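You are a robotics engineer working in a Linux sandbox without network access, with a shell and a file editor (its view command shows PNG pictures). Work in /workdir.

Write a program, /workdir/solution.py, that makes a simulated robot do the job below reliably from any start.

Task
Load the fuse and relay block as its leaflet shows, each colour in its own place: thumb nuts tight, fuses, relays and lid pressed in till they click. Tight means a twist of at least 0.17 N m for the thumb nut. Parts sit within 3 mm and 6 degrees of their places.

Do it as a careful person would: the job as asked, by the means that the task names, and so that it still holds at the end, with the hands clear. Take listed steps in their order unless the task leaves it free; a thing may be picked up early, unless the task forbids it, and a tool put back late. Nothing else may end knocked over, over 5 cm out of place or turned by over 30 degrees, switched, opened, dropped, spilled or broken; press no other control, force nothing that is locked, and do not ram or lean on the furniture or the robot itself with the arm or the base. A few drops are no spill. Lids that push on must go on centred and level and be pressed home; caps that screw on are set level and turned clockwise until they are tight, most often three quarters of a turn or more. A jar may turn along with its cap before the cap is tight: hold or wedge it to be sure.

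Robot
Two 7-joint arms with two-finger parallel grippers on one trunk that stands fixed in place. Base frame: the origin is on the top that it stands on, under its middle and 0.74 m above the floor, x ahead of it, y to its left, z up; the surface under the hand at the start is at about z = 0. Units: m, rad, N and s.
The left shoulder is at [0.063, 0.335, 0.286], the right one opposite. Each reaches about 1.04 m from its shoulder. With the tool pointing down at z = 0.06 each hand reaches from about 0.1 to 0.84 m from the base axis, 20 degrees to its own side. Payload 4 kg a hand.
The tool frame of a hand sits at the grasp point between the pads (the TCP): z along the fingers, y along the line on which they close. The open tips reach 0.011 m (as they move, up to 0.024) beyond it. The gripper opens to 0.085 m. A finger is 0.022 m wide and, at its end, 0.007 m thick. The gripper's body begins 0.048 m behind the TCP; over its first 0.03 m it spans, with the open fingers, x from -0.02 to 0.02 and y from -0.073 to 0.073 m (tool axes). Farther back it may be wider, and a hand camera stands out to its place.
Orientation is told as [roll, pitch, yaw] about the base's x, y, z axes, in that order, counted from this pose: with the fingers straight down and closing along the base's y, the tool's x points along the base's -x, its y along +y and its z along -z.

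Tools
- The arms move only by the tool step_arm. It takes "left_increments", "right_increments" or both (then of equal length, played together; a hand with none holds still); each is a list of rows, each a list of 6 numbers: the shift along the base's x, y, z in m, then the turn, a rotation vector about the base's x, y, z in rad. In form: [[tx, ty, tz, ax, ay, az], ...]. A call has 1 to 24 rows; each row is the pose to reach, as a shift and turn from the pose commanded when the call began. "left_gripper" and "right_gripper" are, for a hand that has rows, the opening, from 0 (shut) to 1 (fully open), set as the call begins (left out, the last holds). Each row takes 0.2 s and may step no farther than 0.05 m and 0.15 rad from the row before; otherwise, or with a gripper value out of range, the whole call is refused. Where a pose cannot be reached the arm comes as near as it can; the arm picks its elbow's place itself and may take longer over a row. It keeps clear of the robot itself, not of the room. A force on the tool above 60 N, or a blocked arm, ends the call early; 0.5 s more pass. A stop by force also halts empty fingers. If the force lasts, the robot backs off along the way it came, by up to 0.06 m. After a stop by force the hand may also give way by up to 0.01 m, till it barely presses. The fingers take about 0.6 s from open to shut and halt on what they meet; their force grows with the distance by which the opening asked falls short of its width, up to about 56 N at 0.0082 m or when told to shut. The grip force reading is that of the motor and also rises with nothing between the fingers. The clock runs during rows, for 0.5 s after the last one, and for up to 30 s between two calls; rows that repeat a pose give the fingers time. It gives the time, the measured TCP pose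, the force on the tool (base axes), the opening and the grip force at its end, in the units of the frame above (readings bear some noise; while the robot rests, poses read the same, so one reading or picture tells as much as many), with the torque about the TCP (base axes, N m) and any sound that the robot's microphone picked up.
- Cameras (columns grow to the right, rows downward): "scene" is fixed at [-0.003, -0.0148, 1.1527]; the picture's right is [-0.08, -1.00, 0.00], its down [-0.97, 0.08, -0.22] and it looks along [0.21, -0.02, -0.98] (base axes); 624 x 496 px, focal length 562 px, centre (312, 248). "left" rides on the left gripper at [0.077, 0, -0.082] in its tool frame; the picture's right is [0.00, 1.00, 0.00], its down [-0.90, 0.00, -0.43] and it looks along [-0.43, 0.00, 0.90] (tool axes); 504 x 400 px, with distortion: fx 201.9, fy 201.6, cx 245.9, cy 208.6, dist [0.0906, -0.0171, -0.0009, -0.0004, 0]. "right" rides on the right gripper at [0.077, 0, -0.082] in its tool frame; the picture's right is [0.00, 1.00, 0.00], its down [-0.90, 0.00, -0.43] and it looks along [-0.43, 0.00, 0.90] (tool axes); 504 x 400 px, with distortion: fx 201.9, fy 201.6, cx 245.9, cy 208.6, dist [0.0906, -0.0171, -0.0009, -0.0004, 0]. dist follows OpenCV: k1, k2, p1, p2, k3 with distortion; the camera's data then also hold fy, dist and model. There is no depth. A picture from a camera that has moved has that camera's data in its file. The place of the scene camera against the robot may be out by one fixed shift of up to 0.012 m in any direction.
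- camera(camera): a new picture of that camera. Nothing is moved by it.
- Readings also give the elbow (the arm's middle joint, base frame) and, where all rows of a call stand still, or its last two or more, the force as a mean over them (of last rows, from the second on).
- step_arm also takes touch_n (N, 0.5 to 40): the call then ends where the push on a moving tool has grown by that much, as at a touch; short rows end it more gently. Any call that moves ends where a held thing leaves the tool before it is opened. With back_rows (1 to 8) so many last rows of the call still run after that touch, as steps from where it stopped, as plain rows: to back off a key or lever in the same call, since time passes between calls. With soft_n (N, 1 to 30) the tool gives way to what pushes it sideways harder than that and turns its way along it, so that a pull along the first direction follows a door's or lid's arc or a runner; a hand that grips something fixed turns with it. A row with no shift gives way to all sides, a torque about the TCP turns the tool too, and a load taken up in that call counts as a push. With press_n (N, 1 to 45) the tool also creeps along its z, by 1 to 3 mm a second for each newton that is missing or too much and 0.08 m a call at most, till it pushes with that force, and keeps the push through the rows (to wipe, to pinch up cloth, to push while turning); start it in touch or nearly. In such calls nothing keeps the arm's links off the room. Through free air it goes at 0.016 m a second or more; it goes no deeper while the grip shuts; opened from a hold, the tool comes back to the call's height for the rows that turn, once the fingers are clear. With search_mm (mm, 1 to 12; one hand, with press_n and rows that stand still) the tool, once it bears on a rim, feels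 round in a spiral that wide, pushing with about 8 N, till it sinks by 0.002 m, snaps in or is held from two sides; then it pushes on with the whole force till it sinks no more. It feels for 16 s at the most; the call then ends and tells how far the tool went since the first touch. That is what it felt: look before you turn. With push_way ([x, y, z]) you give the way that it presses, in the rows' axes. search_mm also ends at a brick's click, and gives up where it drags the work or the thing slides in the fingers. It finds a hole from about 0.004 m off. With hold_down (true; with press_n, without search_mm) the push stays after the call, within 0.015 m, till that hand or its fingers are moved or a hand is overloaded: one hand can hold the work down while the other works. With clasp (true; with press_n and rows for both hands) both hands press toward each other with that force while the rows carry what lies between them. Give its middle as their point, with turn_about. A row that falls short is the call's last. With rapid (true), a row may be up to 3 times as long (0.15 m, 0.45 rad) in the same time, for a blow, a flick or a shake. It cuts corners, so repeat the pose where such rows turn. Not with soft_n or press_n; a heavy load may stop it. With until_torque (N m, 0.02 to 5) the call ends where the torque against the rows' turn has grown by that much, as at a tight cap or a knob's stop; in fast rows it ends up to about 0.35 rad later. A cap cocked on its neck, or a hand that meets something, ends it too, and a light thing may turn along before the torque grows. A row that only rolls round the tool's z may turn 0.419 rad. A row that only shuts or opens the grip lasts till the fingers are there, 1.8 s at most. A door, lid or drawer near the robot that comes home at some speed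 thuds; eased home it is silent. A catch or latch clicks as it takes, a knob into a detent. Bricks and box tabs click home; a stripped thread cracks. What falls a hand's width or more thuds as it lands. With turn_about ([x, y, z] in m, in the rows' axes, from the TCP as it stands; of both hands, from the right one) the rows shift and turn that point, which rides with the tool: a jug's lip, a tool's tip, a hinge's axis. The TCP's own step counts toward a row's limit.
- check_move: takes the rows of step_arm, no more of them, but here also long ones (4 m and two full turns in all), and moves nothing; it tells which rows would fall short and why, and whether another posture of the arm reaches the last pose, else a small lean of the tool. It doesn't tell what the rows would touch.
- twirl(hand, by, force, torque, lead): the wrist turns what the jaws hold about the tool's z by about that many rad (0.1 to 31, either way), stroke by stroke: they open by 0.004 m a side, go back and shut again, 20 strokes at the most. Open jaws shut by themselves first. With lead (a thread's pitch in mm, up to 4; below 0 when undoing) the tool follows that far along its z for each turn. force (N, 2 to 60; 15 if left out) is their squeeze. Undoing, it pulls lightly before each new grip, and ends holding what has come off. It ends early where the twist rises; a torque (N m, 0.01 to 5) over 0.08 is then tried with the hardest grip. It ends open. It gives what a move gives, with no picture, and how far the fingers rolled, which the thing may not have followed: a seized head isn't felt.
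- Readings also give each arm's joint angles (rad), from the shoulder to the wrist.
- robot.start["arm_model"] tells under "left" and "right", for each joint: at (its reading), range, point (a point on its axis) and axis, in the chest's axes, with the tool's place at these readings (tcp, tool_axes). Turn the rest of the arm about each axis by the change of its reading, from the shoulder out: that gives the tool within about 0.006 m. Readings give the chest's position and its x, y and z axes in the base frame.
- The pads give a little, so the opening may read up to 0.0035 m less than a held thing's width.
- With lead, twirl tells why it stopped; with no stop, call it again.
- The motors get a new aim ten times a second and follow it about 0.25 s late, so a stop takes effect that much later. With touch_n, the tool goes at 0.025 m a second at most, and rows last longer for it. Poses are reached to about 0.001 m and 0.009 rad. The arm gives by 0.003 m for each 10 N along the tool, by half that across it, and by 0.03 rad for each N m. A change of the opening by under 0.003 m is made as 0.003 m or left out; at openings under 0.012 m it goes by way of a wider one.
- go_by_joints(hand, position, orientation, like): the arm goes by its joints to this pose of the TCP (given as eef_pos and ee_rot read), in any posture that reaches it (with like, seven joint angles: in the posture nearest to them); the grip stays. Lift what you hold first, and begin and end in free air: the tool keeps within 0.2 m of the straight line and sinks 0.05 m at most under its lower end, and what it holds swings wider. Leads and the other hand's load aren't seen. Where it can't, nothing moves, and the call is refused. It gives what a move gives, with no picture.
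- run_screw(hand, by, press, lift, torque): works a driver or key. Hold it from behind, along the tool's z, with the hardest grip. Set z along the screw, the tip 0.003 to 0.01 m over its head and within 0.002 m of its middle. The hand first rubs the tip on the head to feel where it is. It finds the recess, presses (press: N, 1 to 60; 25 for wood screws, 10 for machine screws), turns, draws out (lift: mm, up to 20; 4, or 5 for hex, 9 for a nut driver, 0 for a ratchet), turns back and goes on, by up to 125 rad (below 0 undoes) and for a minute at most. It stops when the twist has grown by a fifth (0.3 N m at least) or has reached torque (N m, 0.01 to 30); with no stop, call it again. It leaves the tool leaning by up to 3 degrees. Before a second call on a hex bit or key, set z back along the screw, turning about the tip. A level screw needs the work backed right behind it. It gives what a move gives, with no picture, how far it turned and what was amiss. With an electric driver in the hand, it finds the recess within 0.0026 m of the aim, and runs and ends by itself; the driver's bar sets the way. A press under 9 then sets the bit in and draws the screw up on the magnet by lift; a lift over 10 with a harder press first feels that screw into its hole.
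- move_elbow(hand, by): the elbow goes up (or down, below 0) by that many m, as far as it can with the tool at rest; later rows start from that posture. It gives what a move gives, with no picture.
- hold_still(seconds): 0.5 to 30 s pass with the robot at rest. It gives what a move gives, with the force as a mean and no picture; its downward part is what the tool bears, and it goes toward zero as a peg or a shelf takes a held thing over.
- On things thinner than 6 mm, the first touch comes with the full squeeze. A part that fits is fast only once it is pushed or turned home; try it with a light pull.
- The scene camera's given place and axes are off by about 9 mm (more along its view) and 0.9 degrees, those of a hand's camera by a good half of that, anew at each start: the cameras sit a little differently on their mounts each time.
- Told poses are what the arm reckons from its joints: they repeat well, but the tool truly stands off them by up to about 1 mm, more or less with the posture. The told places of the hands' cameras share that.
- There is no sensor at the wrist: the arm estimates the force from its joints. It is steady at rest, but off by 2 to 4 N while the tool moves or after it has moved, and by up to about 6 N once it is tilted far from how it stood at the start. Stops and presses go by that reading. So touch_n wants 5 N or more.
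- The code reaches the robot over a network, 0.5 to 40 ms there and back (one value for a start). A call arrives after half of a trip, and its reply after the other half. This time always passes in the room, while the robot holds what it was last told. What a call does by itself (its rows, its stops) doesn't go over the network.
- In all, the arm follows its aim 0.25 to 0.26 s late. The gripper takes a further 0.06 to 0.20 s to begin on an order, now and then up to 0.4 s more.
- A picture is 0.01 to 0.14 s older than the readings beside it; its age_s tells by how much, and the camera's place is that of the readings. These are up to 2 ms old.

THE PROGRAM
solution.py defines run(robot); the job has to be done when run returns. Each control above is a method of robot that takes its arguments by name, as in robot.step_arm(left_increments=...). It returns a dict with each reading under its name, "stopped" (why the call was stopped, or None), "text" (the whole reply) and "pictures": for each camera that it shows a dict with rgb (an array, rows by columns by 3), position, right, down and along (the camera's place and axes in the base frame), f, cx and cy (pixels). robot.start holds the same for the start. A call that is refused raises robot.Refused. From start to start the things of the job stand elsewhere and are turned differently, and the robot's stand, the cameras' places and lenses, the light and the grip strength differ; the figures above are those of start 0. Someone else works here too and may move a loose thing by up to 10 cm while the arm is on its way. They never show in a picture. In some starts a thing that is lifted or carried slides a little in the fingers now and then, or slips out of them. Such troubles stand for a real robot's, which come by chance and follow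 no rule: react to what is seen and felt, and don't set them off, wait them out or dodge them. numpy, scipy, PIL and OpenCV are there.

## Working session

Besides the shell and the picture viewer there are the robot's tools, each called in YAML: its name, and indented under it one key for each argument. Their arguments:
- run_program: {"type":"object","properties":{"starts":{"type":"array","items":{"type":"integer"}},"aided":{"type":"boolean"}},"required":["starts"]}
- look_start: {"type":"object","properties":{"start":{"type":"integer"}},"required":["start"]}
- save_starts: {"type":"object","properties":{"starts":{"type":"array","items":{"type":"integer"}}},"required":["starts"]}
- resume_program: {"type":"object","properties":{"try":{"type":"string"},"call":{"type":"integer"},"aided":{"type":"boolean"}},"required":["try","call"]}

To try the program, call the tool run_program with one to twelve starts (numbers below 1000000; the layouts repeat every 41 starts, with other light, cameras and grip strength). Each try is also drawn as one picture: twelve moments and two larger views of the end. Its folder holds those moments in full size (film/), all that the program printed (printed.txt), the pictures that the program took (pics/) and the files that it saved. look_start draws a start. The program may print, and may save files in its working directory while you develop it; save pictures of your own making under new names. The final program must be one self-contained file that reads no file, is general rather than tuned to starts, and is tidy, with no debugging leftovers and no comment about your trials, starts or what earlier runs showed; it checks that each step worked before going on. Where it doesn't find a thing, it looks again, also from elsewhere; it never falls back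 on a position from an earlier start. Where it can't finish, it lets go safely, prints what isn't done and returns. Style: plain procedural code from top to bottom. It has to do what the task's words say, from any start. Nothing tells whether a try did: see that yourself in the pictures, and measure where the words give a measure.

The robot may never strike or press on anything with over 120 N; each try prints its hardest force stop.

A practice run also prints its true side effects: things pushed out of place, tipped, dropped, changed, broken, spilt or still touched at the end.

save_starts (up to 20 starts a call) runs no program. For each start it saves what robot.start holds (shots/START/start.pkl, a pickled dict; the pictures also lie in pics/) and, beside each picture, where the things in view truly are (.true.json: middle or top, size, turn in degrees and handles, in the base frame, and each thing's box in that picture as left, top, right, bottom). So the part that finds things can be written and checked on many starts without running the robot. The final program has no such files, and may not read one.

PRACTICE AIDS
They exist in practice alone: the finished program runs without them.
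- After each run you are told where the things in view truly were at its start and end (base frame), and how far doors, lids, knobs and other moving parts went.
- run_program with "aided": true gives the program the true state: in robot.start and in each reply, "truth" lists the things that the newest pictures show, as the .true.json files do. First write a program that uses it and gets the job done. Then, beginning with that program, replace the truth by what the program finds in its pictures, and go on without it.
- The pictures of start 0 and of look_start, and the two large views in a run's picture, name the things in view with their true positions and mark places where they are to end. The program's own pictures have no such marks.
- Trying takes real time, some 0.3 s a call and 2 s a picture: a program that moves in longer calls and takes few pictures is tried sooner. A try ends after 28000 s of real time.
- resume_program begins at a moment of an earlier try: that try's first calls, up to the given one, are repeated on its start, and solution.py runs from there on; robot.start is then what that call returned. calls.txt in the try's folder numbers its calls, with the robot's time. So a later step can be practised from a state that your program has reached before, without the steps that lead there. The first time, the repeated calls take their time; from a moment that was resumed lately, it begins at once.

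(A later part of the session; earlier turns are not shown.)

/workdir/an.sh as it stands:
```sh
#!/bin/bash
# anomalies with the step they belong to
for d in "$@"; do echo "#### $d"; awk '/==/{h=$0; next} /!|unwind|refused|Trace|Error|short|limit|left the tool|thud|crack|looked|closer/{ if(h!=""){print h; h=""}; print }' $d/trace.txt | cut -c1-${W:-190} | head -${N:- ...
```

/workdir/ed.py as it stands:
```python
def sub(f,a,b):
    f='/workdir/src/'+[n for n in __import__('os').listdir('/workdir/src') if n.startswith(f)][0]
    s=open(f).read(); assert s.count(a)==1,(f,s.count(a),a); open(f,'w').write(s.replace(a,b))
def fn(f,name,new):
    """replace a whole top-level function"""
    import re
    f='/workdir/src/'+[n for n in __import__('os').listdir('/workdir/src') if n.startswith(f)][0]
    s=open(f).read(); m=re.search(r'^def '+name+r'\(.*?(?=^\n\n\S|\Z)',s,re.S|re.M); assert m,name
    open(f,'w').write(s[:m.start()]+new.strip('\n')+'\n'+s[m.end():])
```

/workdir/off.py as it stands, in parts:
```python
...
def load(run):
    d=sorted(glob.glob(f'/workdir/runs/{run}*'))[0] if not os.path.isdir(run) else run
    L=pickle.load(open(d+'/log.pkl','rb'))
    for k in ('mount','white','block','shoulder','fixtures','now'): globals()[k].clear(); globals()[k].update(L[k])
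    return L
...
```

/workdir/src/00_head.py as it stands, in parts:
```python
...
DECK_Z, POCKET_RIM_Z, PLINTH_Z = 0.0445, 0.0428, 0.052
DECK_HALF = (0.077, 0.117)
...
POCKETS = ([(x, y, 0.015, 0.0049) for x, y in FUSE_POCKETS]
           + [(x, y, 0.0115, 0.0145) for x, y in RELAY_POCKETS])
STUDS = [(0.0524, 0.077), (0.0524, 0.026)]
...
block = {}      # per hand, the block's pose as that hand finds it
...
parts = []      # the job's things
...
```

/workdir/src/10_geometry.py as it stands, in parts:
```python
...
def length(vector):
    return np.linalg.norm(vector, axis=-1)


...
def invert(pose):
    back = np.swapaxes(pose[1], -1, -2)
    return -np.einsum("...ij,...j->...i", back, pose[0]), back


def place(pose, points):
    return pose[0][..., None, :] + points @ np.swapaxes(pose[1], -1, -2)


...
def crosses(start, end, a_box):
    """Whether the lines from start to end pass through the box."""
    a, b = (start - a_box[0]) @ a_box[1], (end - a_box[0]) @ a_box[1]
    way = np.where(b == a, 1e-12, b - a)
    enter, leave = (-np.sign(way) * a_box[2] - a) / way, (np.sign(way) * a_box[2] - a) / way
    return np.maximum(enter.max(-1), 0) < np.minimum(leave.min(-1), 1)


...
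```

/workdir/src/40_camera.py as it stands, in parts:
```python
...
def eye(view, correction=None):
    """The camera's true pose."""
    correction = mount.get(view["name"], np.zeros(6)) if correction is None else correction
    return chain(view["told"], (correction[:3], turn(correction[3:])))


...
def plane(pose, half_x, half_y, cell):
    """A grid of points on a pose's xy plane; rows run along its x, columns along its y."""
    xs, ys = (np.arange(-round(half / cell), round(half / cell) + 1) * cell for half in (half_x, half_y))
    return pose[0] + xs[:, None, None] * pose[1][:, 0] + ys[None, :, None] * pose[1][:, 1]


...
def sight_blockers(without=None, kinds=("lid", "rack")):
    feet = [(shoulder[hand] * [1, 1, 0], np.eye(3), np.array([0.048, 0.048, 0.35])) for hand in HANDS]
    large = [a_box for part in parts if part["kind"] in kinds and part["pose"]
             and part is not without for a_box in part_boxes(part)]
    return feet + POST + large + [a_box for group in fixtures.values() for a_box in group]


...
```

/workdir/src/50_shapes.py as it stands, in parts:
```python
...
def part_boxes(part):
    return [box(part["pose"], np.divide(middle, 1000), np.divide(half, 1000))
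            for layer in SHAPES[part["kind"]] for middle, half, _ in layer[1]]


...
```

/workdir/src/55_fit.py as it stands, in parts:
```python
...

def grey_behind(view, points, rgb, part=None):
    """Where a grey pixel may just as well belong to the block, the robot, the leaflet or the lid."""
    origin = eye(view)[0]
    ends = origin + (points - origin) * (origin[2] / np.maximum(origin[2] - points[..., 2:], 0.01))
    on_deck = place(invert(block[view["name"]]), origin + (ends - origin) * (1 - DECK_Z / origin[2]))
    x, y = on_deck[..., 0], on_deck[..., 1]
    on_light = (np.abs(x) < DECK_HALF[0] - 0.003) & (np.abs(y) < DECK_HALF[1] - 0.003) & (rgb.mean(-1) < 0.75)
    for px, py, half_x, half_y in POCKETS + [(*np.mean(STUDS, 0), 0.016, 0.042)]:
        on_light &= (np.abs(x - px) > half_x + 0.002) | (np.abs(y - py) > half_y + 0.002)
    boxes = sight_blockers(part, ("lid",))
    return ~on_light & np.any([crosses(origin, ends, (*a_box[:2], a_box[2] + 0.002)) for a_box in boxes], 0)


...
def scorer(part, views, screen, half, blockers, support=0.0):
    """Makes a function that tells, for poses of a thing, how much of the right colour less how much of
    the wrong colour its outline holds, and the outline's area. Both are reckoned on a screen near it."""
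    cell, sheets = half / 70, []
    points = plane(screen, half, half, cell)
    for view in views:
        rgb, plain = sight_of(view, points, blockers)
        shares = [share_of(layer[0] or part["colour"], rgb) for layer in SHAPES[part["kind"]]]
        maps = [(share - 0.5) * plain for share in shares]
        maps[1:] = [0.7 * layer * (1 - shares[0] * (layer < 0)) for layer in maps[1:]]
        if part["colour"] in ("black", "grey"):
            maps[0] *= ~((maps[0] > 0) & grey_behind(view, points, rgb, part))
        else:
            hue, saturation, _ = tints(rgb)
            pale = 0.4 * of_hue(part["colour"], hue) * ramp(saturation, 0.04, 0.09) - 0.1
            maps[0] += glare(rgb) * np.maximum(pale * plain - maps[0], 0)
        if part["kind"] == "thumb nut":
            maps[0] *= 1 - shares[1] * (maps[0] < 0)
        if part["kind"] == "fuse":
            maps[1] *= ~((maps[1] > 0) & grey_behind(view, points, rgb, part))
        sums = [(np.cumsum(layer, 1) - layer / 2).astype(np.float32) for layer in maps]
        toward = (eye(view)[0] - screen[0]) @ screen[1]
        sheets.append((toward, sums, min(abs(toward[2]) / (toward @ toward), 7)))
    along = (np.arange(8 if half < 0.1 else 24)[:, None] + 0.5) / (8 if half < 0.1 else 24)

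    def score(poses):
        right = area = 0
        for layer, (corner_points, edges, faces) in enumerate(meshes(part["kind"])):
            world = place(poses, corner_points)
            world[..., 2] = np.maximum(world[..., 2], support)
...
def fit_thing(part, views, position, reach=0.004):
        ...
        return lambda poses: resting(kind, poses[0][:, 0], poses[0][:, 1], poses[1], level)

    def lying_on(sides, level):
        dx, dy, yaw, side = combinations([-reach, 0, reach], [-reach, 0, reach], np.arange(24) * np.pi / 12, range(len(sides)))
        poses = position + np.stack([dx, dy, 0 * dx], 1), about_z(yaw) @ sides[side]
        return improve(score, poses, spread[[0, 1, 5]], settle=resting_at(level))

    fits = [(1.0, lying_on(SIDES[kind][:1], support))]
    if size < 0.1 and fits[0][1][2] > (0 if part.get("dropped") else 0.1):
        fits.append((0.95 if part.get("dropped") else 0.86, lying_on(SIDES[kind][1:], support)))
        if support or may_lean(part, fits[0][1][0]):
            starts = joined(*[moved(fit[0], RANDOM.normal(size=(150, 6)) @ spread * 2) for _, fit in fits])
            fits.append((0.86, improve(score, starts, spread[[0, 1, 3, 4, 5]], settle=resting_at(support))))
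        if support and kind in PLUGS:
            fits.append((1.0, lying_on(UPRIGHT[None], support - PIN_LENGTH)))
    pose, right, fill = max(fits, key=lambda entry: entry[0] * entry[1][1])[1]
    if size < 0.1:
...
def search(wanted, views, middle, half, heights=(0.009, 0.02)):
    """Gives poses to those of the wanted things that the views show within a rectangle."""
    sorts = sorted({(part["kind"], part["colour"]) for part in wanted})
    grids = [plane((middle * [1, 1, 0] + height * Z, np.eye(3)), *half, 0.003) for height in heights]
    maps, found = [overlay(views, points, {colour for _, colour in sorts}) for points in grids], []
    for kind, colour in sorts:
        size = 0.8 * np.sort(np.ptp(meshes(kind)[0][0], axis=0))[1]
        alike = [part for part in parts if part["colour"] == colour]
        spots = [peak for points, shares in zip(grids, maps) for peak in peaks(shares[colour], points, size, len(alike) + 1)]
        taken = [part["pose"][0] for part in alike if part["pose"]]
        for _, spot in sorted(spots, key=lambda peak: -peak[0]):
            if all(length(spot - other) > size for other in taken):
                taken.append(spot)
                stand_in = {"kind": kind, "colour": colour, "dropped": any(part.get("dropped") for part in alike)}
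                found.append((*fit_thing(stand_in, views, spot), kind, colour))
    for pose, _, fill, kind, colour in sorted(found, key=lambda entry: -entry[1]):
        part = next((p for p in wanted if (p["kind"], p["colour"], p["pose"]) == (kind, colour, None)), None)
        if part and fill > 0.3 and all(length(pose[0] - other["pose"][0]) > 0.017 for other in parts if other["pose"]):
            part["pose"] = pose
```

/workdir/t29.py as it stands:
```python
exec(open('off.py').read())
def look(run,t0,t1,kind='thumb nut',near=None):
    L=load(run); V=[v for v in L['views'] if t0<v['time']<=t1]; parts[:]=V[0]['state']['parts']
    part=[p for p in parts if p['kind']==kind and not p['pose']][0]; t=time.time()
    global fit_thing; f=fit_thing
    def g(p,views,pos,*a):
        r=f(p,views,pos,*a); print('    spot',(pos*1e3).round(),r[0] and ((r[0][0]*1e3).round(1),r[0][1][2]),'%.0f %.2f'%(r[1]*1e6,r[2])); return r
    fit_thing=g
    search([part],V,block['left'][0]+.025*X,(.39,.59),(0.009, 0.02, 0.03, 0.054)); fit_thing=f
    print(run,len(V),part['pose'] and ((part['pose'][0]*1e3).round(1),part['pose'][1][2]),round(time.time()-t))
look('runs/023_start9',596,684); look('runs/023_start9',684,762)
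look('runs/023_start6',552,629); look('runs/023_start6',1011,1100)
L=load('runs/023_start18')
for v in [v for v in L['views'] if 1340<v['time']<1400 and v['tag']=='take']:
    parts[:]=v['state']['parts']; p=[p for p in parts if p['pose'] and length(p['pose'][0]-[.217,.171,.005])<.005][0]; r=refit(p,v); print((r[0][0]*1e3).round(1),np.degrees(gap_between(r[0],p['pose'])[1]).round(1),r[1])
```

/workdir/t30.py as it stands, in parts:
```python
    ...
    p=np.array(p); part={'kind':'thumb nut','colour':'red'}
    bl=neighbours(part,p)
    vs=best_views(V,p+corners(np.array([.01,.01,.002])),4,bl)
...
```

```bash
cd /workdir && cat > /tmp/e5.py <<'E'
exec(open('/workdir/ed.py').read())
fn('55','grey_behind','''
def on_to_the_top(view, points):
    """Where the sight lines through these points end."""
    origin = eye(view)[0]
    return origin + (points - origin) * (origin[2] / np.maximum(origin[2] - points[..., 2:], 0.01))


def in_line_with(view, points, boxes):
    """Where the sight lines through these points meet one of the boxes, before or behind them."""
    origin, ends = eye(view)[0], on_to_the_top(view, points)
    return np.any([crosses(origin, ends, (*a_box[:2], a_box[2] + 0.002)) for a_box in boxes], 0)


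def grey_behind(view, points, rgb, part=None):
    """Where a grey pixel may just as well belong to the block, the robot, the leaflet or the lid."""
    origin = eye(view)[0]
    on_deck = place(invert(block[view["name"]]), origin + (on_to_the_top(view, points) - origin) * (1 - DECK_Z / origin[2]))
    x, y = on_deck[..., 0], on_deck[..., 1]
    on_light = (np.abs(x) < DECK_HALF[0] - 0.003) & (np.abs(y) < DECK_HALF[1] - 0.003) & (rgb.mean(-1) < 0.75)
    for px, py, half_x, half_y in POCKETS + [(*np.mean(STUDS, 0), 0.016, 0.042)]:
        on_light &= (np.abs(x - px) > half_x + 0.002) | (np.abs(y - py) > half_y + 0.002)
    return ~on_light & in_line_with(view, points, sight_blockers(part, ("lid",)))
''')
sub('55','''    points = plane(screen, half, half, cell)
    for view in views:
''','''    points = plane(screen, half, half, cell)
    twins = [part_boxes(other)[0] for other in others_near(part, screen[0], 0.12) if other["colour"] == part["colour"]]
    for view in views:
''')
sub('55','''        if part["kind"] == "thumb nut":
            maps[0] *= 1 - shares[1] * (maps[0] < 0)
        if part["kind"] == "fuse":
            maps[1] *= ~((maps[1] > 0) & grey_behind(view, points, rgb, part))
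''','''        if part["kind"] == "thumb nut":
            maps[0] += shares[1] * np.maximum(0.25 * plain - maps[0], 0)
        if part["kind"] == "fuse":
            maps[1] *= ~((maps[1] > 0) & grey_behind(view, points, rgb, part))
        maps[0] *= ~((maps[0] > 0) & in_line_with(view, points, twins))
''')
fn('55','neighbours','''
def others_near(part, position, reach):
    return [other for other in parts if other is not part and other["pose"] and 0.012 < length(other["pose"][0] - position) < reach]


def neighbours(part, position):
    return sight_blockers(part) + [part_boxes(other)[0] for other in others_near(part, position, 0.07)]
''')
sub('55','''    if size < 0.1 and fits[0][1][2] > (0 if part.get("dropped") else 0.1):''','''    if size < 0.1 and fits[0][1][2] > (-0.15 if part.get("dropped") else 0.1):''')
sub('55','''    """Gives poses to those of the wanted things that the views show within a rectangle."""
    sorts = sorted({(part["kind"], part["colour"]) for part in wanted})
''','''    """Gives poses to those of the wanted things that the views show within a rectangle.
    Where two kinds share a colour, a patch of it goes to the kind that fits it better."""
    sorts = sorted({(part["kind"], part["colour"]) for part in parts for other in wanted if part["colour"] == other["colour"]})
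''')
sub('55','''    for pose, _, fill, kind, colour in sorted(found, key=lambda entry: -entry[1]):
        part = next((p for p in wanted if (p["kind"], p["colour"], p["pose"]) == (kind, colour, None)), None)
        if part and fill > 0.3 and all(length(pose[0] - other["pose"][0]) > 0.017 for other in parts if other["pose"]):
            part["pose"] = pose
''','''    taken = [part["pose"][0] for part in parts if part["pose"]]
    for pose, _, fill, kind, colour in sorted(found, key=lambda entry: -entry[1]):
        if fill > 0.3 and all(length(pose[0] - other) > 0.017 for other in taken):
            taken.append(pose[0])
            for part in [p for p in wanted if (p["kind"], p["colour"], p["pose"]) == (kind, colour, None)][:1]:
                part["pose"] = pose
''')
E
python3 /tmp/e5.py && sed -i "s/print('    spot',/print('    spot',p['kind'],/" t29.py && time python3 t29.py 2>&1 | tail -90; ls t*.py; grep -l "take_stock\|search(" t*.py
```

```text
    spot fuse [172.  76.  20.] (array([163.8,  84.3,   4.5]), array([1., 0., 0.])) 41 0.05
    spot fuse [169. 274.   9.] (array([160.3, 275.2,   4.5]), array([1., 0., 0.])) -348 -0.36
    spot fuse [ 337. -275.   54.] (array([ 325.1, -290.2,    4.5]), array([1., 0., 0.])) 44 0.08
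    spot fuse [ 331. -287.   30.] (array([ 324.9, -289.3,    4.5]), array([1., 0., 0.])) 29 0.03
    spot fuse [184.  67.  54.] (array([175. ,  76.8,  15.2]), array([-0.36,  0.93, -0.  ])) -54 -0.16
    spot fuse [187. 268.  54.] (array([173.1, 278.4,   4.5]), array([1., 0., 0.])) -245 -0.37
    spot fuse [349. 253.  54.] (array([347.7, 242.3,  62. ]), array([ 0.15, -0.  , -0.99])) -96 -0.15
    spot fuse [178. 271.  30.] (array([168.8, 283.8,   4.5]), array([1., 0., 0.])) -313 -0.37
    spot fuse [154.  73.  20.] (array([163.5,  84.3,   5.1]), array([0.99, 0.  , 0.14])) 48 0.06
    spot fuse [ 316. -272.    9.] (array([ 325. , -289.3,    4.6]), array([ 1., -0., -0.])) 32 0.03
    spot fuse [190.  76.  30.] (array([169.5,  77.9,   4.5]), array([1., 0., 0.])) -136 -0.17
    spot thumb nut [172.  73.  30.] (array([168.1,  78.2,  11.4]), array([0.47, 0.84, 0.27])) -29 -0.05
    spot thumb nut [ 331. -287.   30.] (array([ 321.9, -288.6,   12.5]), array([0., 0., 1.])) -219 -0.25
    spot thumb nut [ 337. -278.   54.] (array([ 325.8, -294. ,   12.5]), array([0., 0., 1.])) -135 -0.24
    spot thumb nut [169. 274.   9.] (array([163.3, 280.4,  12.5]), array([ 0.,  0., -1.])) 411 0.42
    spot thumb nut [187.  70.  54.] (array([168.3,  78.2,  11.3]), array([0.47, 0.84, 0.28])) -23 -0.05
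    spot thumb nut [352. 250.  54.] (array([338.8, 246.6,  57. ]), array([0., 0., 1.])) -188 -0.19
    spot thumb nut [187. 271.  54.] (array([167.7, 276.2,  12.5]), array([0., 0., 1.])) 113 0.16
    spot thumb nut [178. 271.  30.] (array([167.8, 273.5,  15.5]), array([ 0.  , -0.95, -0.31])) 179 0.20
runs/023_start9 15 (array([163.3, 280.4,  12.5]), array([ 0.,  0., -1.])) 9
    spot fuse [172.  79.  20.] (array([164.7,  83.9,   4.5]), array([1., 0., 0.])) 33 0.04
    spot fuse [ 307. -284.   54.] (array([ 315.9, -288. ,    4.5]), array([ 1., -0.,  0.])) -58 -0.10
    spot fuse [169. 274.   9.] (array([166.9, 283.3,   4.5]), array([1., 0., 0.])) -335 -0.34
    spot fuse [ 313. -290.   30.] (array([ 314.7, -287.9,    6. ]), array([0.95, 0.02, 0.31])) -85 -0.11
    spot fuse [388. 256.  54.] (array([384.4, 258.6,  49. ]), array([1., 0., 0.])) -157 -0.17
    spot fuse [172.  70.  54.] (array([171.5,  75.3,   4.5]), array([1., 0., 0.])) -90 -0.15
    spot fuse [175. 265.  30.] (array([165.4, 272.1,   4.5]), array([1., 0., 0.])) -337 -0.39
    spot fuse [ 364. -290.   54.] (array([ 357.1, -312.1,    4.5]), array([1., 0., 0.])) -435 -0.98
    spot fuse [160.  67.  30.] (array([164.4,  81. ,  16.5]), array([-0.59,  0.8 , -0.13])) -1 -0.00
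    spot fuse [ 316. -272.    9.] (array([ 325.2, -288.7,    5. ]), array([ 1.  , -0.02, -0.01])) 41 0.04
    spot fuse [ 310. -272.   30.] (array([ 323.1, -285.9,    7.8]), array([ 0.97, -0.24,  0.  ])) -86 -0.11
    spot fuse [187.  82.   9.] (array([168.6,  83.4,   4.5]), array([1., 0., 0.])) -142 -0.16
    spot thumb nut [172.  76.  30.] (array([168.8,  81.7,  12.4]), array([ 0.05,  1.  , -0.  ])) -36 -0.06
    spot thumb nut [ 307. -284.   54.] (array([ 319. , -292. ,   12.5]), array([0., 0., 1.])) -147 -0.25
    spot thumb nut [ 313. -287.   30.] (array([ 318.4, -292.1,   12.5]), array([0., 0., 1.])) -180 -0.21
    spot thumb nut [169. 277.   9.] (array([161.7, 279.7,  12.5]), array([ 0.,  0., -1.])) 403 0.40
    spot thumb nut [169.  70.  54.] (array([170.4,  78.1,  11.8]), array([0.09, 0.97, 0.23])) -20 -0.04
    spot thumb nut [178. 265.  30.] (array([169.8, 275.6,  15.5]), array([ 0.  , -0.95, -0.31])) 226 0.25
    spot thumb nut [190.  88.  54.] (array([170.6,  83.7,  11.3]), array([0.46, 0.84, 0.29])) -16 -0.04
    spot thumb nut [ 364. -290.   54.] (array([ 346.5, -306.1,   12.5]), array([0., 0., 1.])) -485 -0.86
    spot thumb nut [ 340. -290.   30.] (array([ 318.9, -292.4,   12.5]), array([0., 0., 1.])) -185 -0.22
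runs/023_start9 15 (array([161.7, 279.7,  12.5]), array([ 0.,  0., -1.])) 9
    spot fuse [ 197. -206.   20.] (array([ 189.9, -212.3,    4.5]), array([1., 0., 0.])) -163 -0.18
    spot fuse [470.  25.  54.] (array([451.5,  15.6,   4.5]), array([1., 0., 0.])) -91 -0.19
    spot fuse [ 212. -191.   54.] (array([ 192.8, -205.7,    4.5]), array([1., 0., 0.])) -105 -0.16
    spot fuse [389. 100.  54.] (array([389.7, 107.1,  49. ]), array([1., 0., 0.])) -229 -0.22
    spot fuse [449.  19.  30.] (array([444.6,  10.7,   5.6]), array([1.  , 0.06, 0.04])) 38 0.05
    spot fuse [410.  13.  54.] (array([424.2,  16.9,   4.5]), array([1., 0., 0.])) -235 -0.44
    spot fuse [332. 214.   9.] (array([331.9, 216.9,   4.5]), array([1., 0., 0.])) -236 -0.23
    spot fuse [467.  22.  30.] (array([448.8,  15. ,   4.5]), array([1., 0., 0.])) -131 -0.17
    spot fuse [329. 205.  30.] (array([331.5, 217.2,   4.5]), array([1., 0., 0.])) -166 -0.20
    spot fuse [425.  13.  30.] (array([440.9,  12.9,   7.5]), array([0.96, 0.15, 0.22])) -94 -0.12
    spot fuse [ 188. -227.    9.] (array([ 190.2, -212. ,   12.1]), array([ 0.81,  0.58, -0.  ])) -74 -0.10
    spot thumb nut [ 197. -206.   20.] (array([ 193.8, -208.6,   11.1]), array([0.  , 0.95, 0.32])) -66 -0.09
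    spot thumb nut [470.  25.  54.] (array([443.7,  16.3,  11.8]), array([0.51, 0.84, 0.19])) 2 0.01
    spot thumb nut [ 212. -191.   54.] (array([ 193.5, -204.2,   11.3]), array([0.49, 0.82, 0.29])) -47 -0.10
    spot thumb nut [455.  22.  30.] (array([447.7,  16.1,  12.5]), array([0., 0., 1.])) -174 -0.20
    spot thumb nut [335. 217.   9.] (array([336.7, 220.8,  12.5]), array([ 0.,  0., -1.])) 578 0.57
    spot thumb nut [413.  13.  54.] (array([434.5,  12.6,  12.5]), array([0., 0., 1.])) -179 -0.32
    spot thumb nut [326. 208.  30.] (array([332.8, 219. ,  12.2]), array([0., 1., 0.])) 268 0.37
    spot thumb nut [428.  13.  30.] (array([446.8,  16.2,  12.5]), array([0., 0., 1.])) -185 -0.21
    spot thumb nut [359.  88.  54.] (array([378.3,  74. ,  57.8]), array([ 0.07, -0.99, -0.08])) 15 0.01
runs/023_start6 16 (array([336.7, 220.8,  12.5]), array([ 0.,  0., -1.])) 10
    spot fuse [ 197. -203.   20.] (array([ 186.6, -208.1,    6.2]), array([ 0.99, -0.09,  0.11])) 49 0.05
    spot fuse [470.  25.  54.] (array([449.6,  16.6,   4.5]), array([1., 0., 0.])) -104 -0.20
    spot fuse [446.  19.  20.] (array([443.7,  11.5,   5.1]), array([ 1.  , -0.04,  0.01])) 40 0.04
    spot fuse [ 203. -188.   54.] (array([ 186.6, -208.7,    5.4]), array([ 1.  , -0.05, -0.01])) 54 0.09
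    spot fuse [335. 214.   9.] (array([331.2, 219.3,   4.5]), array([1., 0., 0.])) -215 -0.21
    spot fuse [461.  19.  30.] (array([443.4,  11.2,   4.6]), array([1., 0., 0.])) 61 0.08
    spot fuse [410.  22.  54.] (array([430.1,  17.4,   4.5]), array([1., 0., 0.])) -195 -0.35
    spot fuse [329. 196.  54.] (array([341. , 215.7,   4.5]), array([1., 0., 0.])) -122 -0.24
    spot fuse [332. 205.  30.] (array([330.6, 218.2,   4.5]), array([1., 0., 0.])) -190 -0.24
    spot fuse [ 191. -227.    9.] (array([ 185.3, -212.8,    6.5]), array([0.95, 0.06, 0.3 ])) -91 -0.10
    spot fuse [425.  19.  30.] (array([396.9,  25.2,  20.1]), array([-0.11,  0.92, -0.37])) 10 0.02
    spot thumb nut [ 197. -203.   20.] (array([ 195.8, -205.5,   12.5]), array([0., 0., 1.])) -165 -0.16
    spot thumb nut [467.  25.  54.] (array([444.9,  17.5,  12.6]), array([ 0.22, -0.87,  0.44])) 21 0.06
    spot thumb nut [ 206. -188.   54.] (array([ 193.1, -205.7,   11.7]), array([-0.01,  0.98,  0.18])) -21 -0.05
    spot thumb nut [452.  22.  30.] (array([446.7,  18.1,  12.5]), array([0., 0., 1.])) -169 -0.20
    spot thumb nut [335. 217.   9.] (array([336.8, 220.9,  12.5]), array([ 0.,  0., -1.])) 571 0.57
    spot thumb nut [413.  22.  54.] (array([433.8,  19.4,  12.5]), array([0., 0., 1.])) -143 -0.25
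    spot thumb nut [332. 208.  30.] (array([333.3, 219.5,  12.2]), array([0., 1., 0.])) 285 0.39
    spot thumb nut [329. 196.  54.] (array([336.2, 217.6,  12.5]), array([0., 0., 1.])) 179 0.31
    spot thumb nut [425.  19.  30.] (array([443.8,  18.2,  12.5]), array([0., 0., 1.])) -171 -0.20
runs/023_start6 15 (array([336.8, 220.9,  12.5]), array([ 0.,  0., -1.])) 9
[217.1 169.9   4.5] 2.1 0.5011252852460856
[217.2 170.3   4.5] 0.0 0.4870820777750503
[217.3 170.1   4.5] 0.5 0.5048102477981625
[217.4 169.9   4.5] 1.0 0.49803886970149325
[217.  170.    4.5] 0.4 0.507407461351407
t1.py
t10.py
t11.py
t12.py
t13.py
t14.py
t15.py
t16.py
t17.py
t18.py
t19.py
t2.py
t20.py
t21.py
t22.py
t23.py
t24.py
t25.py
t26.py
t27.py
t28.py
t29.py
t3.py
t30.py
t4.py
t5.py
t6.py
t7.py
t8.py
t9.py
t14.py
t19.py
t20.py
t29.py
real	0m37.955s
user	0m37.408s
sys	0m1.078s
```

```bash
cd /workdir && cat > t31.py <<'E'
# regression of the first search against the logged result
exec(open('off.py').read())
for run in sys.argv[1:]:
    L=load(run); c,S=L['snaps'][0]; t0=S['now']['time']
    V=[v for v in L['views'] if v['time']<t0 and v['tag'] in('cal','survey')]
    old=S['parts']; parts[:]=[p for p in old if p['kind'] in('rack','lid')]
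    new=[dict(p,pose=None) for p in old if p['kind'] not in('rack','lid')]; parts.extend(new)
    search(new,V,block['left'][0]+.025*X,(.39,.59))
    T=[t for v in V for t in v.get('truth') or []]
    out=[]
    for p in new:
        if not p['pose']: out.append('MISSING '+p['colour']+p['kind']); continue
        o=min((o for o in old if o['pose'] and (o['kind'],o['colour'])==(p['kind'],p['colour'])),key=lambda o:length(o['pose'][0]-p['pose'][0]))
        d=length(o['pose'][0]-p['pose'][0])*1e3; du=length(np.abs(o['pose'][1][2])-np.abs(p['pose'][1][2]))
        if p['kind']=='thumb nut':
            t=min((t for t in T if t['name']=='thumb nut'),key=lambda t:length(p['pose'][0]-t['centre']))
            out.append('nut new %s old %s up %.2f'%(((p['pose'][0]-t['centre'])*1e3).round(1),((o['pose'][0]-t['centre'])*1e3).round(1),p['pose'][1][2,2]))
        elif d>1.5 or du>.2: out.append('%s %s d%.1f du%.2f'%(p['colour'],p['kind'],d,du))
    print(run[-8:],'; '.join(out),flush=True)
E
(python3 t31.py runs/021_start* runs/023_start{6,8,9} > /tmp/a1.txt 2>&1 &  python3 t31.py runs/023_start{10,11,12,13,14,15,16,18,20} > /tmp/a2.txt 2>&1; wait); cat /tmp/a1.txt /tmp/a2.txt
```

```text
_start19 nut new [-226.4  147.5   -0.5] old [-226.5  147.4   -0.5] up 1.00; nut new [-0.9 -0.3 -0.5] old [-0.9 -0.3 -0.5] up 1.00
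1_start2 nut new [-223.1  -68.1   -0.5] old [-223.2  -67.9   -0.5] up 1.00; nut new [ 0.6  0.2 -0.5] old [ 0.5  0.3 -0.5] up 1.00
_start28 orange main fuse d1.5 du0.00; nut new [-0.3  0.2 -0.5] old [-0.2  0.3 -0.5] up 1.00; nut new [-0.3  0.5 -0.5] old [-0.4  0.5 -0.5] up 1.00
1_start4 nut new [ 0.3  1.1 -0.5] old [ 0.1  1.3 -0.5] up 1.00; nut new [54.7 97.8 -0.5] old [54.7 97.6 -0.5] up 1.00
1_start5 nut new [ 0.3  1.2 -0.5] old [ 0.3  1.1 -0.5] up 1.00; nut new [103.9  44.9  -0.5] old [103.8  44.8  -0.5] up 1.00
1_start7 nut new [-0.2 -1.  -0.5] old [-0.  -0.9 -0.5] up 1.00; nut new [-210.4  375.1   -0.5] old [-210.5  375.1   -0.5] up 1.00
3_start6 nut new [-0.4 -0.7 -0.5] old [-0.5 -0.6 -0.5] up 1.00; nut new [ 204.8 -141.    -0.5] old [ 204.8 -140.9   -0.5] up 1.00
3_start8 nut new [-87.5 -68.2  -0.5] old [-87.6 -68.3  -0.5] up 1.00; nut new [ 0.2 -1.1 -0.5] old [ 0.2 -1.1 -0.5] up 1.00
3_start9 nut new [-0.6 -0.5 -0.5] old [-0.7 -0.4 -0.5] up 1.00; nut new [-0.5 -1.1 -0.5] old [-0.6 -1.1 -0.5] up 1.00
_start10 nut new [-271.   224.6   -0.5] old [-271.2  224.5   -0.5] up 1.00; nut new [-0.4 -1.4 -0.5] old [-0.5 -1.4 -0.5] up 1.00
_start11 nut new [ 0.4 -0.4 -0.5] old [ 0.3 -0.3 -0.5] up 1.00; nut new [-0.1 -0.4 -0.5] old [-0.2 -0.2 -0.5] up 1.00
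_start12 nut new [-0.9  1.1 -0.5] old [-0.9  1.1 -0.5] up 1.00; nut new [-0.2  0.4 -0.5] old [-0.3  0.4 -0.5] up 1.00
_start13 nut new [ 0.2  1.  -0.5] old [ 0.2  1.1 -0.5] up 1.00; nut new [-0.7 -0.1 -0.5] old [-0.8 -0.4 -0.5] up 1.00
_start14 nut new [-75.2 107.2  -0.5] old [-75.1 107.5  -0.5] up 1.00; nut new [-0.8  0.6 -0.5] old [-0.9  0.6 -0.5] up 1.00
_start15 nut new [ 0.1 -0.5 -0.5] old [ 0.2 -0.5 -0.5] up 1.00; nut new [-0.3  1.  -0.5] old [-0.6  0.8 -0.5] up 1.00; MISSING yellowfuse
_start16 nut new [-2.2  0.5 -0.5] old [-2.2  0.6 -0.5] up 1.00; nut new [ -41.6 -114.3   -0.5] old [ -41.7 -114.4   -0.5] up 1.00
_start18 nut new [ -16.3 -161.6   -0.5] old [ -16.3 -161.6   -0.5] up 1.00; nut new [-1.4  1.5 -0.5] old [-1.6  1.1 -0.5] up 1.00
_start20 nut new [ 0.1  0.4 -0.5] old [ 0.1  0.5 -0.5] up 1.00; nut new [-0.2 -0.5 -0.5] old [-0.4 -0.5 -0.5] up 1.00; red fuse d1.7 du0.14
```

```bash
cd /workdir && N=70 W=200 ./an.sh runs/023_start11 runs/023_start20
```

```text
#### runs/023_start11
[16 c7]     unwind right [-0.06, 0.34, 1.06, 1.52, -0.3, 1.46, 0.32] [-0.82, 0.24, -0.02, 1.44, 0.0, 1.47, -0.0]
[918 c346] == red fuse [-51.0, 101.0]
[929 c350]     unwind right [-0.1, 0.31, 0.97, 1.53, -0.26, 1.44, 0.28] [-0.82, 0.24, -0.02, 1.44, 0.0, 1.46, 0.0]
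[1000 c393] == green fuse [-51.0, 73.0]
[1023 c403]   !lost green fuse [220.5, -279.0, 4.5] False
[1023 c403]   !take failed
[1036 c413]   looked for green fuse [221.9, -279.1, 6.2] up[0.99, 0.11, 0.02] None true-bel [0.1, 0.1, -1.2] tilt 90 yaw -76.0
[1050 c419]   !lost green fuse [219.4, -280.1, 29.2] True
[1051 c420]   !take failed
[1075 c439]   closer [223.3, -284.2, 4.5] up[1.0, 0.0, 0.0] true-bel [0.7, 0.2, 0.5] tilt 90 yaw -78.0
[1075 c439]   looked for green fuse [223.3, -284.2, 4.5] up[1.0, 0.0, 0.0] None true-bel [0.7, 0.2, 0.5] tilt 90 yaw -78.0
[1088 c446]    !travel failed left [0.531, 0.339, 0.065] None [1.22, 1.02, -0.23, 1.02, 0.22, 1.13, -1.58]
[1088 c446]   !put aside
[1435 c639] == purple relay [0.0, -39.7]
[1501 c678]       step p [324.2, 18.3, 88.9] F [0.2, -1.8, 0.6] w 0.0 | heard: snap stopped in row 5 (right hand): the force on the tool passed its limit at 60 N (the readings are from after the stop)
#### runs/023_start20
[17 c7]     unwind right [0.02, 0.4, 1.21, 1.52, -0.37, 1.48, 0.4] [-0.83, 0.24, -0.03, 1.44, 0.01, 1.46, -0.0]
[1005 c385] == red fuse [-51.0, 101.0]
[1034 c400]   closer [383.9, -183.6, 13.8] up[0.87, -0.13, -0.47] true-bel [-9.9, 0.6, -6.8] tilt 66 yaw 0.0
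[1096 c436]   !lost red fuse [272.9, 260.7, 42.0] True
[1135 c459]   closer [273.6, 260.0, 49.5] up[0.0, 0.0, 1.0] true-bel [0.4, 1.0, 4.5] tilt 180 yaw 90.0
[1135 c459]   looked for red fuse [273.6, 260.0, 49.5] up[0.0, 0.0, 1.0] None true-bel [0.4, 1.0, 4.5] tilt 180 yaw 90.0
[1160 c468]   !lost red fuse [273.8, 286.2, 68.9] True
[1161 c469]   !take failed
[1182 c488]   closer [427.6, 184.9, 4.5] up[1.0, 0.0, 0.0] true-bel [-107.6, -7.9, 36.5] tilt 0 yaw -90.0
[1182 c488]   looked for red fuse [427.6, 184.9, 4.5] up[1.0, 0.0, 0.0] None true-bel [-107.6, -7.9, 36.5] tilt 0 yaw -90.0
[1188 c491]   !lost red fuse [427.6, 184.9, 4.5] False
[1188 c491]   !take failed
[1300 c565]   closer [274.7, 259.3, 49.5] up[0.0, 0.0, 1.0] true-bel [-0.7, 1.7, 4.5] tilt 180 yaw 90.0
[1300 c565]   looked for red fuse [274.7, 259.3, 49.5] up[0.0, 0.0, 1.0] None true-bel [-0.7, 1.7, 4.5] tilt 180 yaw 90.0
[1319 c571]   !lost red fuse [274.7, 259.3, 49.5] False
[1319 c571]   !take failed
[1338 c589]   closer [274.7, 260.7, 49.5] up[0.0, 0.0, 1.0] true-bel [-0.7, 0.3, 4.5] tilt 180 yaw 90.0
[1338 c589]   looked for red fuse [274.7, 260.7, 49.5] up[0.0, 0.0, 1.0] None true-bel [-0.7, 0.3, 4.5] tilt 180 yaw 90.0
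[1346 c592]   !lost red fuse [274.7, 260.7, 49.5] False
[1346 c592]   !take failed
[1365 c610]   closer [275.0, 261.1, 49.5] up[0.0, 0.0, 1.0] true-bel [-1.0, -0.1, 4.5] tilt 180 yaw 90.0
[1365 c610]   looked for red fuse [275.0, 261.1, 49.5] up[0.0, 0.0, 1.0] None true-bel [-1.0, -0.1, 4.5] tilt 180 yaw 90.0
[1372 c613]   !lost red fuse [275.0, 261.1, 49.5] False
[1372 c613]   !take failed
[1398 c633]   closer [444.2, 289.3, 4.5] up[1.0, 0.0, 0.0] true-bel [-124.2, -28.3, 37.5] tilt 0 yaw -90.0
[1398 c633]   looked for red fuse [444.2, 289.3, 4.5] up[1.0, 0.0, 0.0] None true-bel [-124.2, -28.3, 37.5] tilt 0 yaw -90.0
[1403 c636]   !lost red fuse [444.2, 289.3, 4.5] False
[1403 c636]   !take failed
[1429 c656]   closer [275.6, 260.2, 49.5] up[0.0, 0.0, 1.0] true-bel [-1.6, 0.8, 4.5] tilt 180 yaw 90.0
[1429 c656]   looked for red fuse [275.6, 260.2, 49.5] up[0.0, 0.0, 1.0] None true-bel [-1.6, 0.8, 4.5] tilt 180 yaw 90.0
[1436 c659]   !lost red fuse [275.6, 260.2, 49.5] False
[1436 c659]   !take failed
[1459 c678]   closer [275.4, 261.2, 49.5] up[0.0, 0.0, 1.0] true-bel [-1.4, -0.2, 4.5] tilt 180 yaw 90.0
[1459 c678]   looked for red fuse [275.4, 261.2, 49.5] up[0.0, 0.0, 1.0] None true-bel [-1.4, -0.2, 4.5] tilt 180 yaw 90.0
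[1473 c682]     unwind left [0.12, 0.64, 1.66, 1.54, -0.65, 1.65, 0.7] [-0.82, 0.24, -0.02, 1.45, 0.0, 1.46, 0.0]
[1480 c688]   !lost red fuse [275.4, 261.2, 49.5] False
[1480 c688]   !take failed
[1514 c709]   closer [274.0, 259.8, 49.5] up[0.0, 0.0, 1.0] true-bel [-0.0, 1.2, 4.5] tilt 180 yaw 90.0
[1514 c709]   looked for red fuse [274.0, 259.8, 49.5] up[0.0, 0.0, 1.0] None true-bel [-0.0, 1.2, 4.5] tilt 180 yaw 90.0
[1527 c714]   !lost red fuse [274.0, 259.8, 49.5] False
[1527 c714]   !take failed
[1553 c734]   closer [444.8, 289.6, 4.5] up[1.0, 0.0, 0.0] true-bel [-124.8, -28.6, 37.5] tilt 0 yaw -90.0
[1553 c734]   looked for red fuse [444.8, 289.6, 4.5] up[1.0, 0.0, 0.0] None true-bel [-124.8, -28.6, 37.5] tilt 0 yaw -90.0
[1557 c737]   !lost red fuse [444.8, 289.6, 4.5] False
[1557 c737]   !take failed
[1673 c812]   closer [274.6, 259.7, 49.5] up[0.0, 0.0, 1.0] true-bel [-0.6, 1.3, 4.5] tilt 180 yaw 90.0
[1673 c812]   looked for red fuse [274.6, 259.7, 49.5] up[0.0, 0.0, 1.0] None true-bel [-0.6, 1.3, 4.5] tilt 180 yaw 90.0
[1691 c818]   !lost red fuse [274.6, 259.7, 49.5] False
[1691 c818]   !take failed
[1736 c843]   closer [273.4, 259.9, 49.5] up[0.0, 0.0, 1.0] true-bel [0.6, 1.1, 4.5] tilt 180 yaw 90.0
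[1736 c843]   looked for red fuse [273.4, 259.9, 49.5] up[0.0, 0.0, 1.0] None true-bel [0.6, 1.1, 4.5] tilt 180 yaw 90.0
[1752 c849]   !take failed
[1768 c856]   !lost red fuse [273.8, 285.5, 68.9] True
[1769 c857]   !take failed
[1789 c875]   closer [273.7, 247.1, 49.0] up[1.0, 0.0, 0.0] true-bel [0.3, -0.1, 0.0] tilt 90 yaw 90.0
[1789 c875]   looked for red fuse [273.7, 247.1, 49.0] up[1.0, 0.0, 0.0] None true-bel [0.3, -0.1, 0.0] tilt 90 yaw 90.0
[1824 c891]   !lost red fuse [614.4, -121.0, 4.5] False
[1855 c911]   closer [614.4, -122.3, 4.5] up[1.0, 0.0, 0.0] true-bel [-0.4, -0.7, 0.5] tilt 90 yaw 90.0
[1855 c911]   looked for red fuse [614.4, -122.3, 4.5] up[1.0, 0.0, 0.0] None true-bel [-0.4, -0.7, 0.5] tilt 90 yaw 90.0
[2224 c1120] == purple relay [0.0, -39.7]
[2235 c1129]   closer [327.5, 3.9, 15.5] up[0.94, 0.33, 0.08] true-bel [-0.5, 0.1, -0.5] tilt 88 yaw -113.0
[2315 c1173] == teal relay [0.0, -89.7]
[2331 c1184]   closer [409.2, 21.1, 11.0] up[1.0, 0.0, 0.0] true-bel [0.8, -1.1, 0.0] tilt 90 yaw 21.0
```

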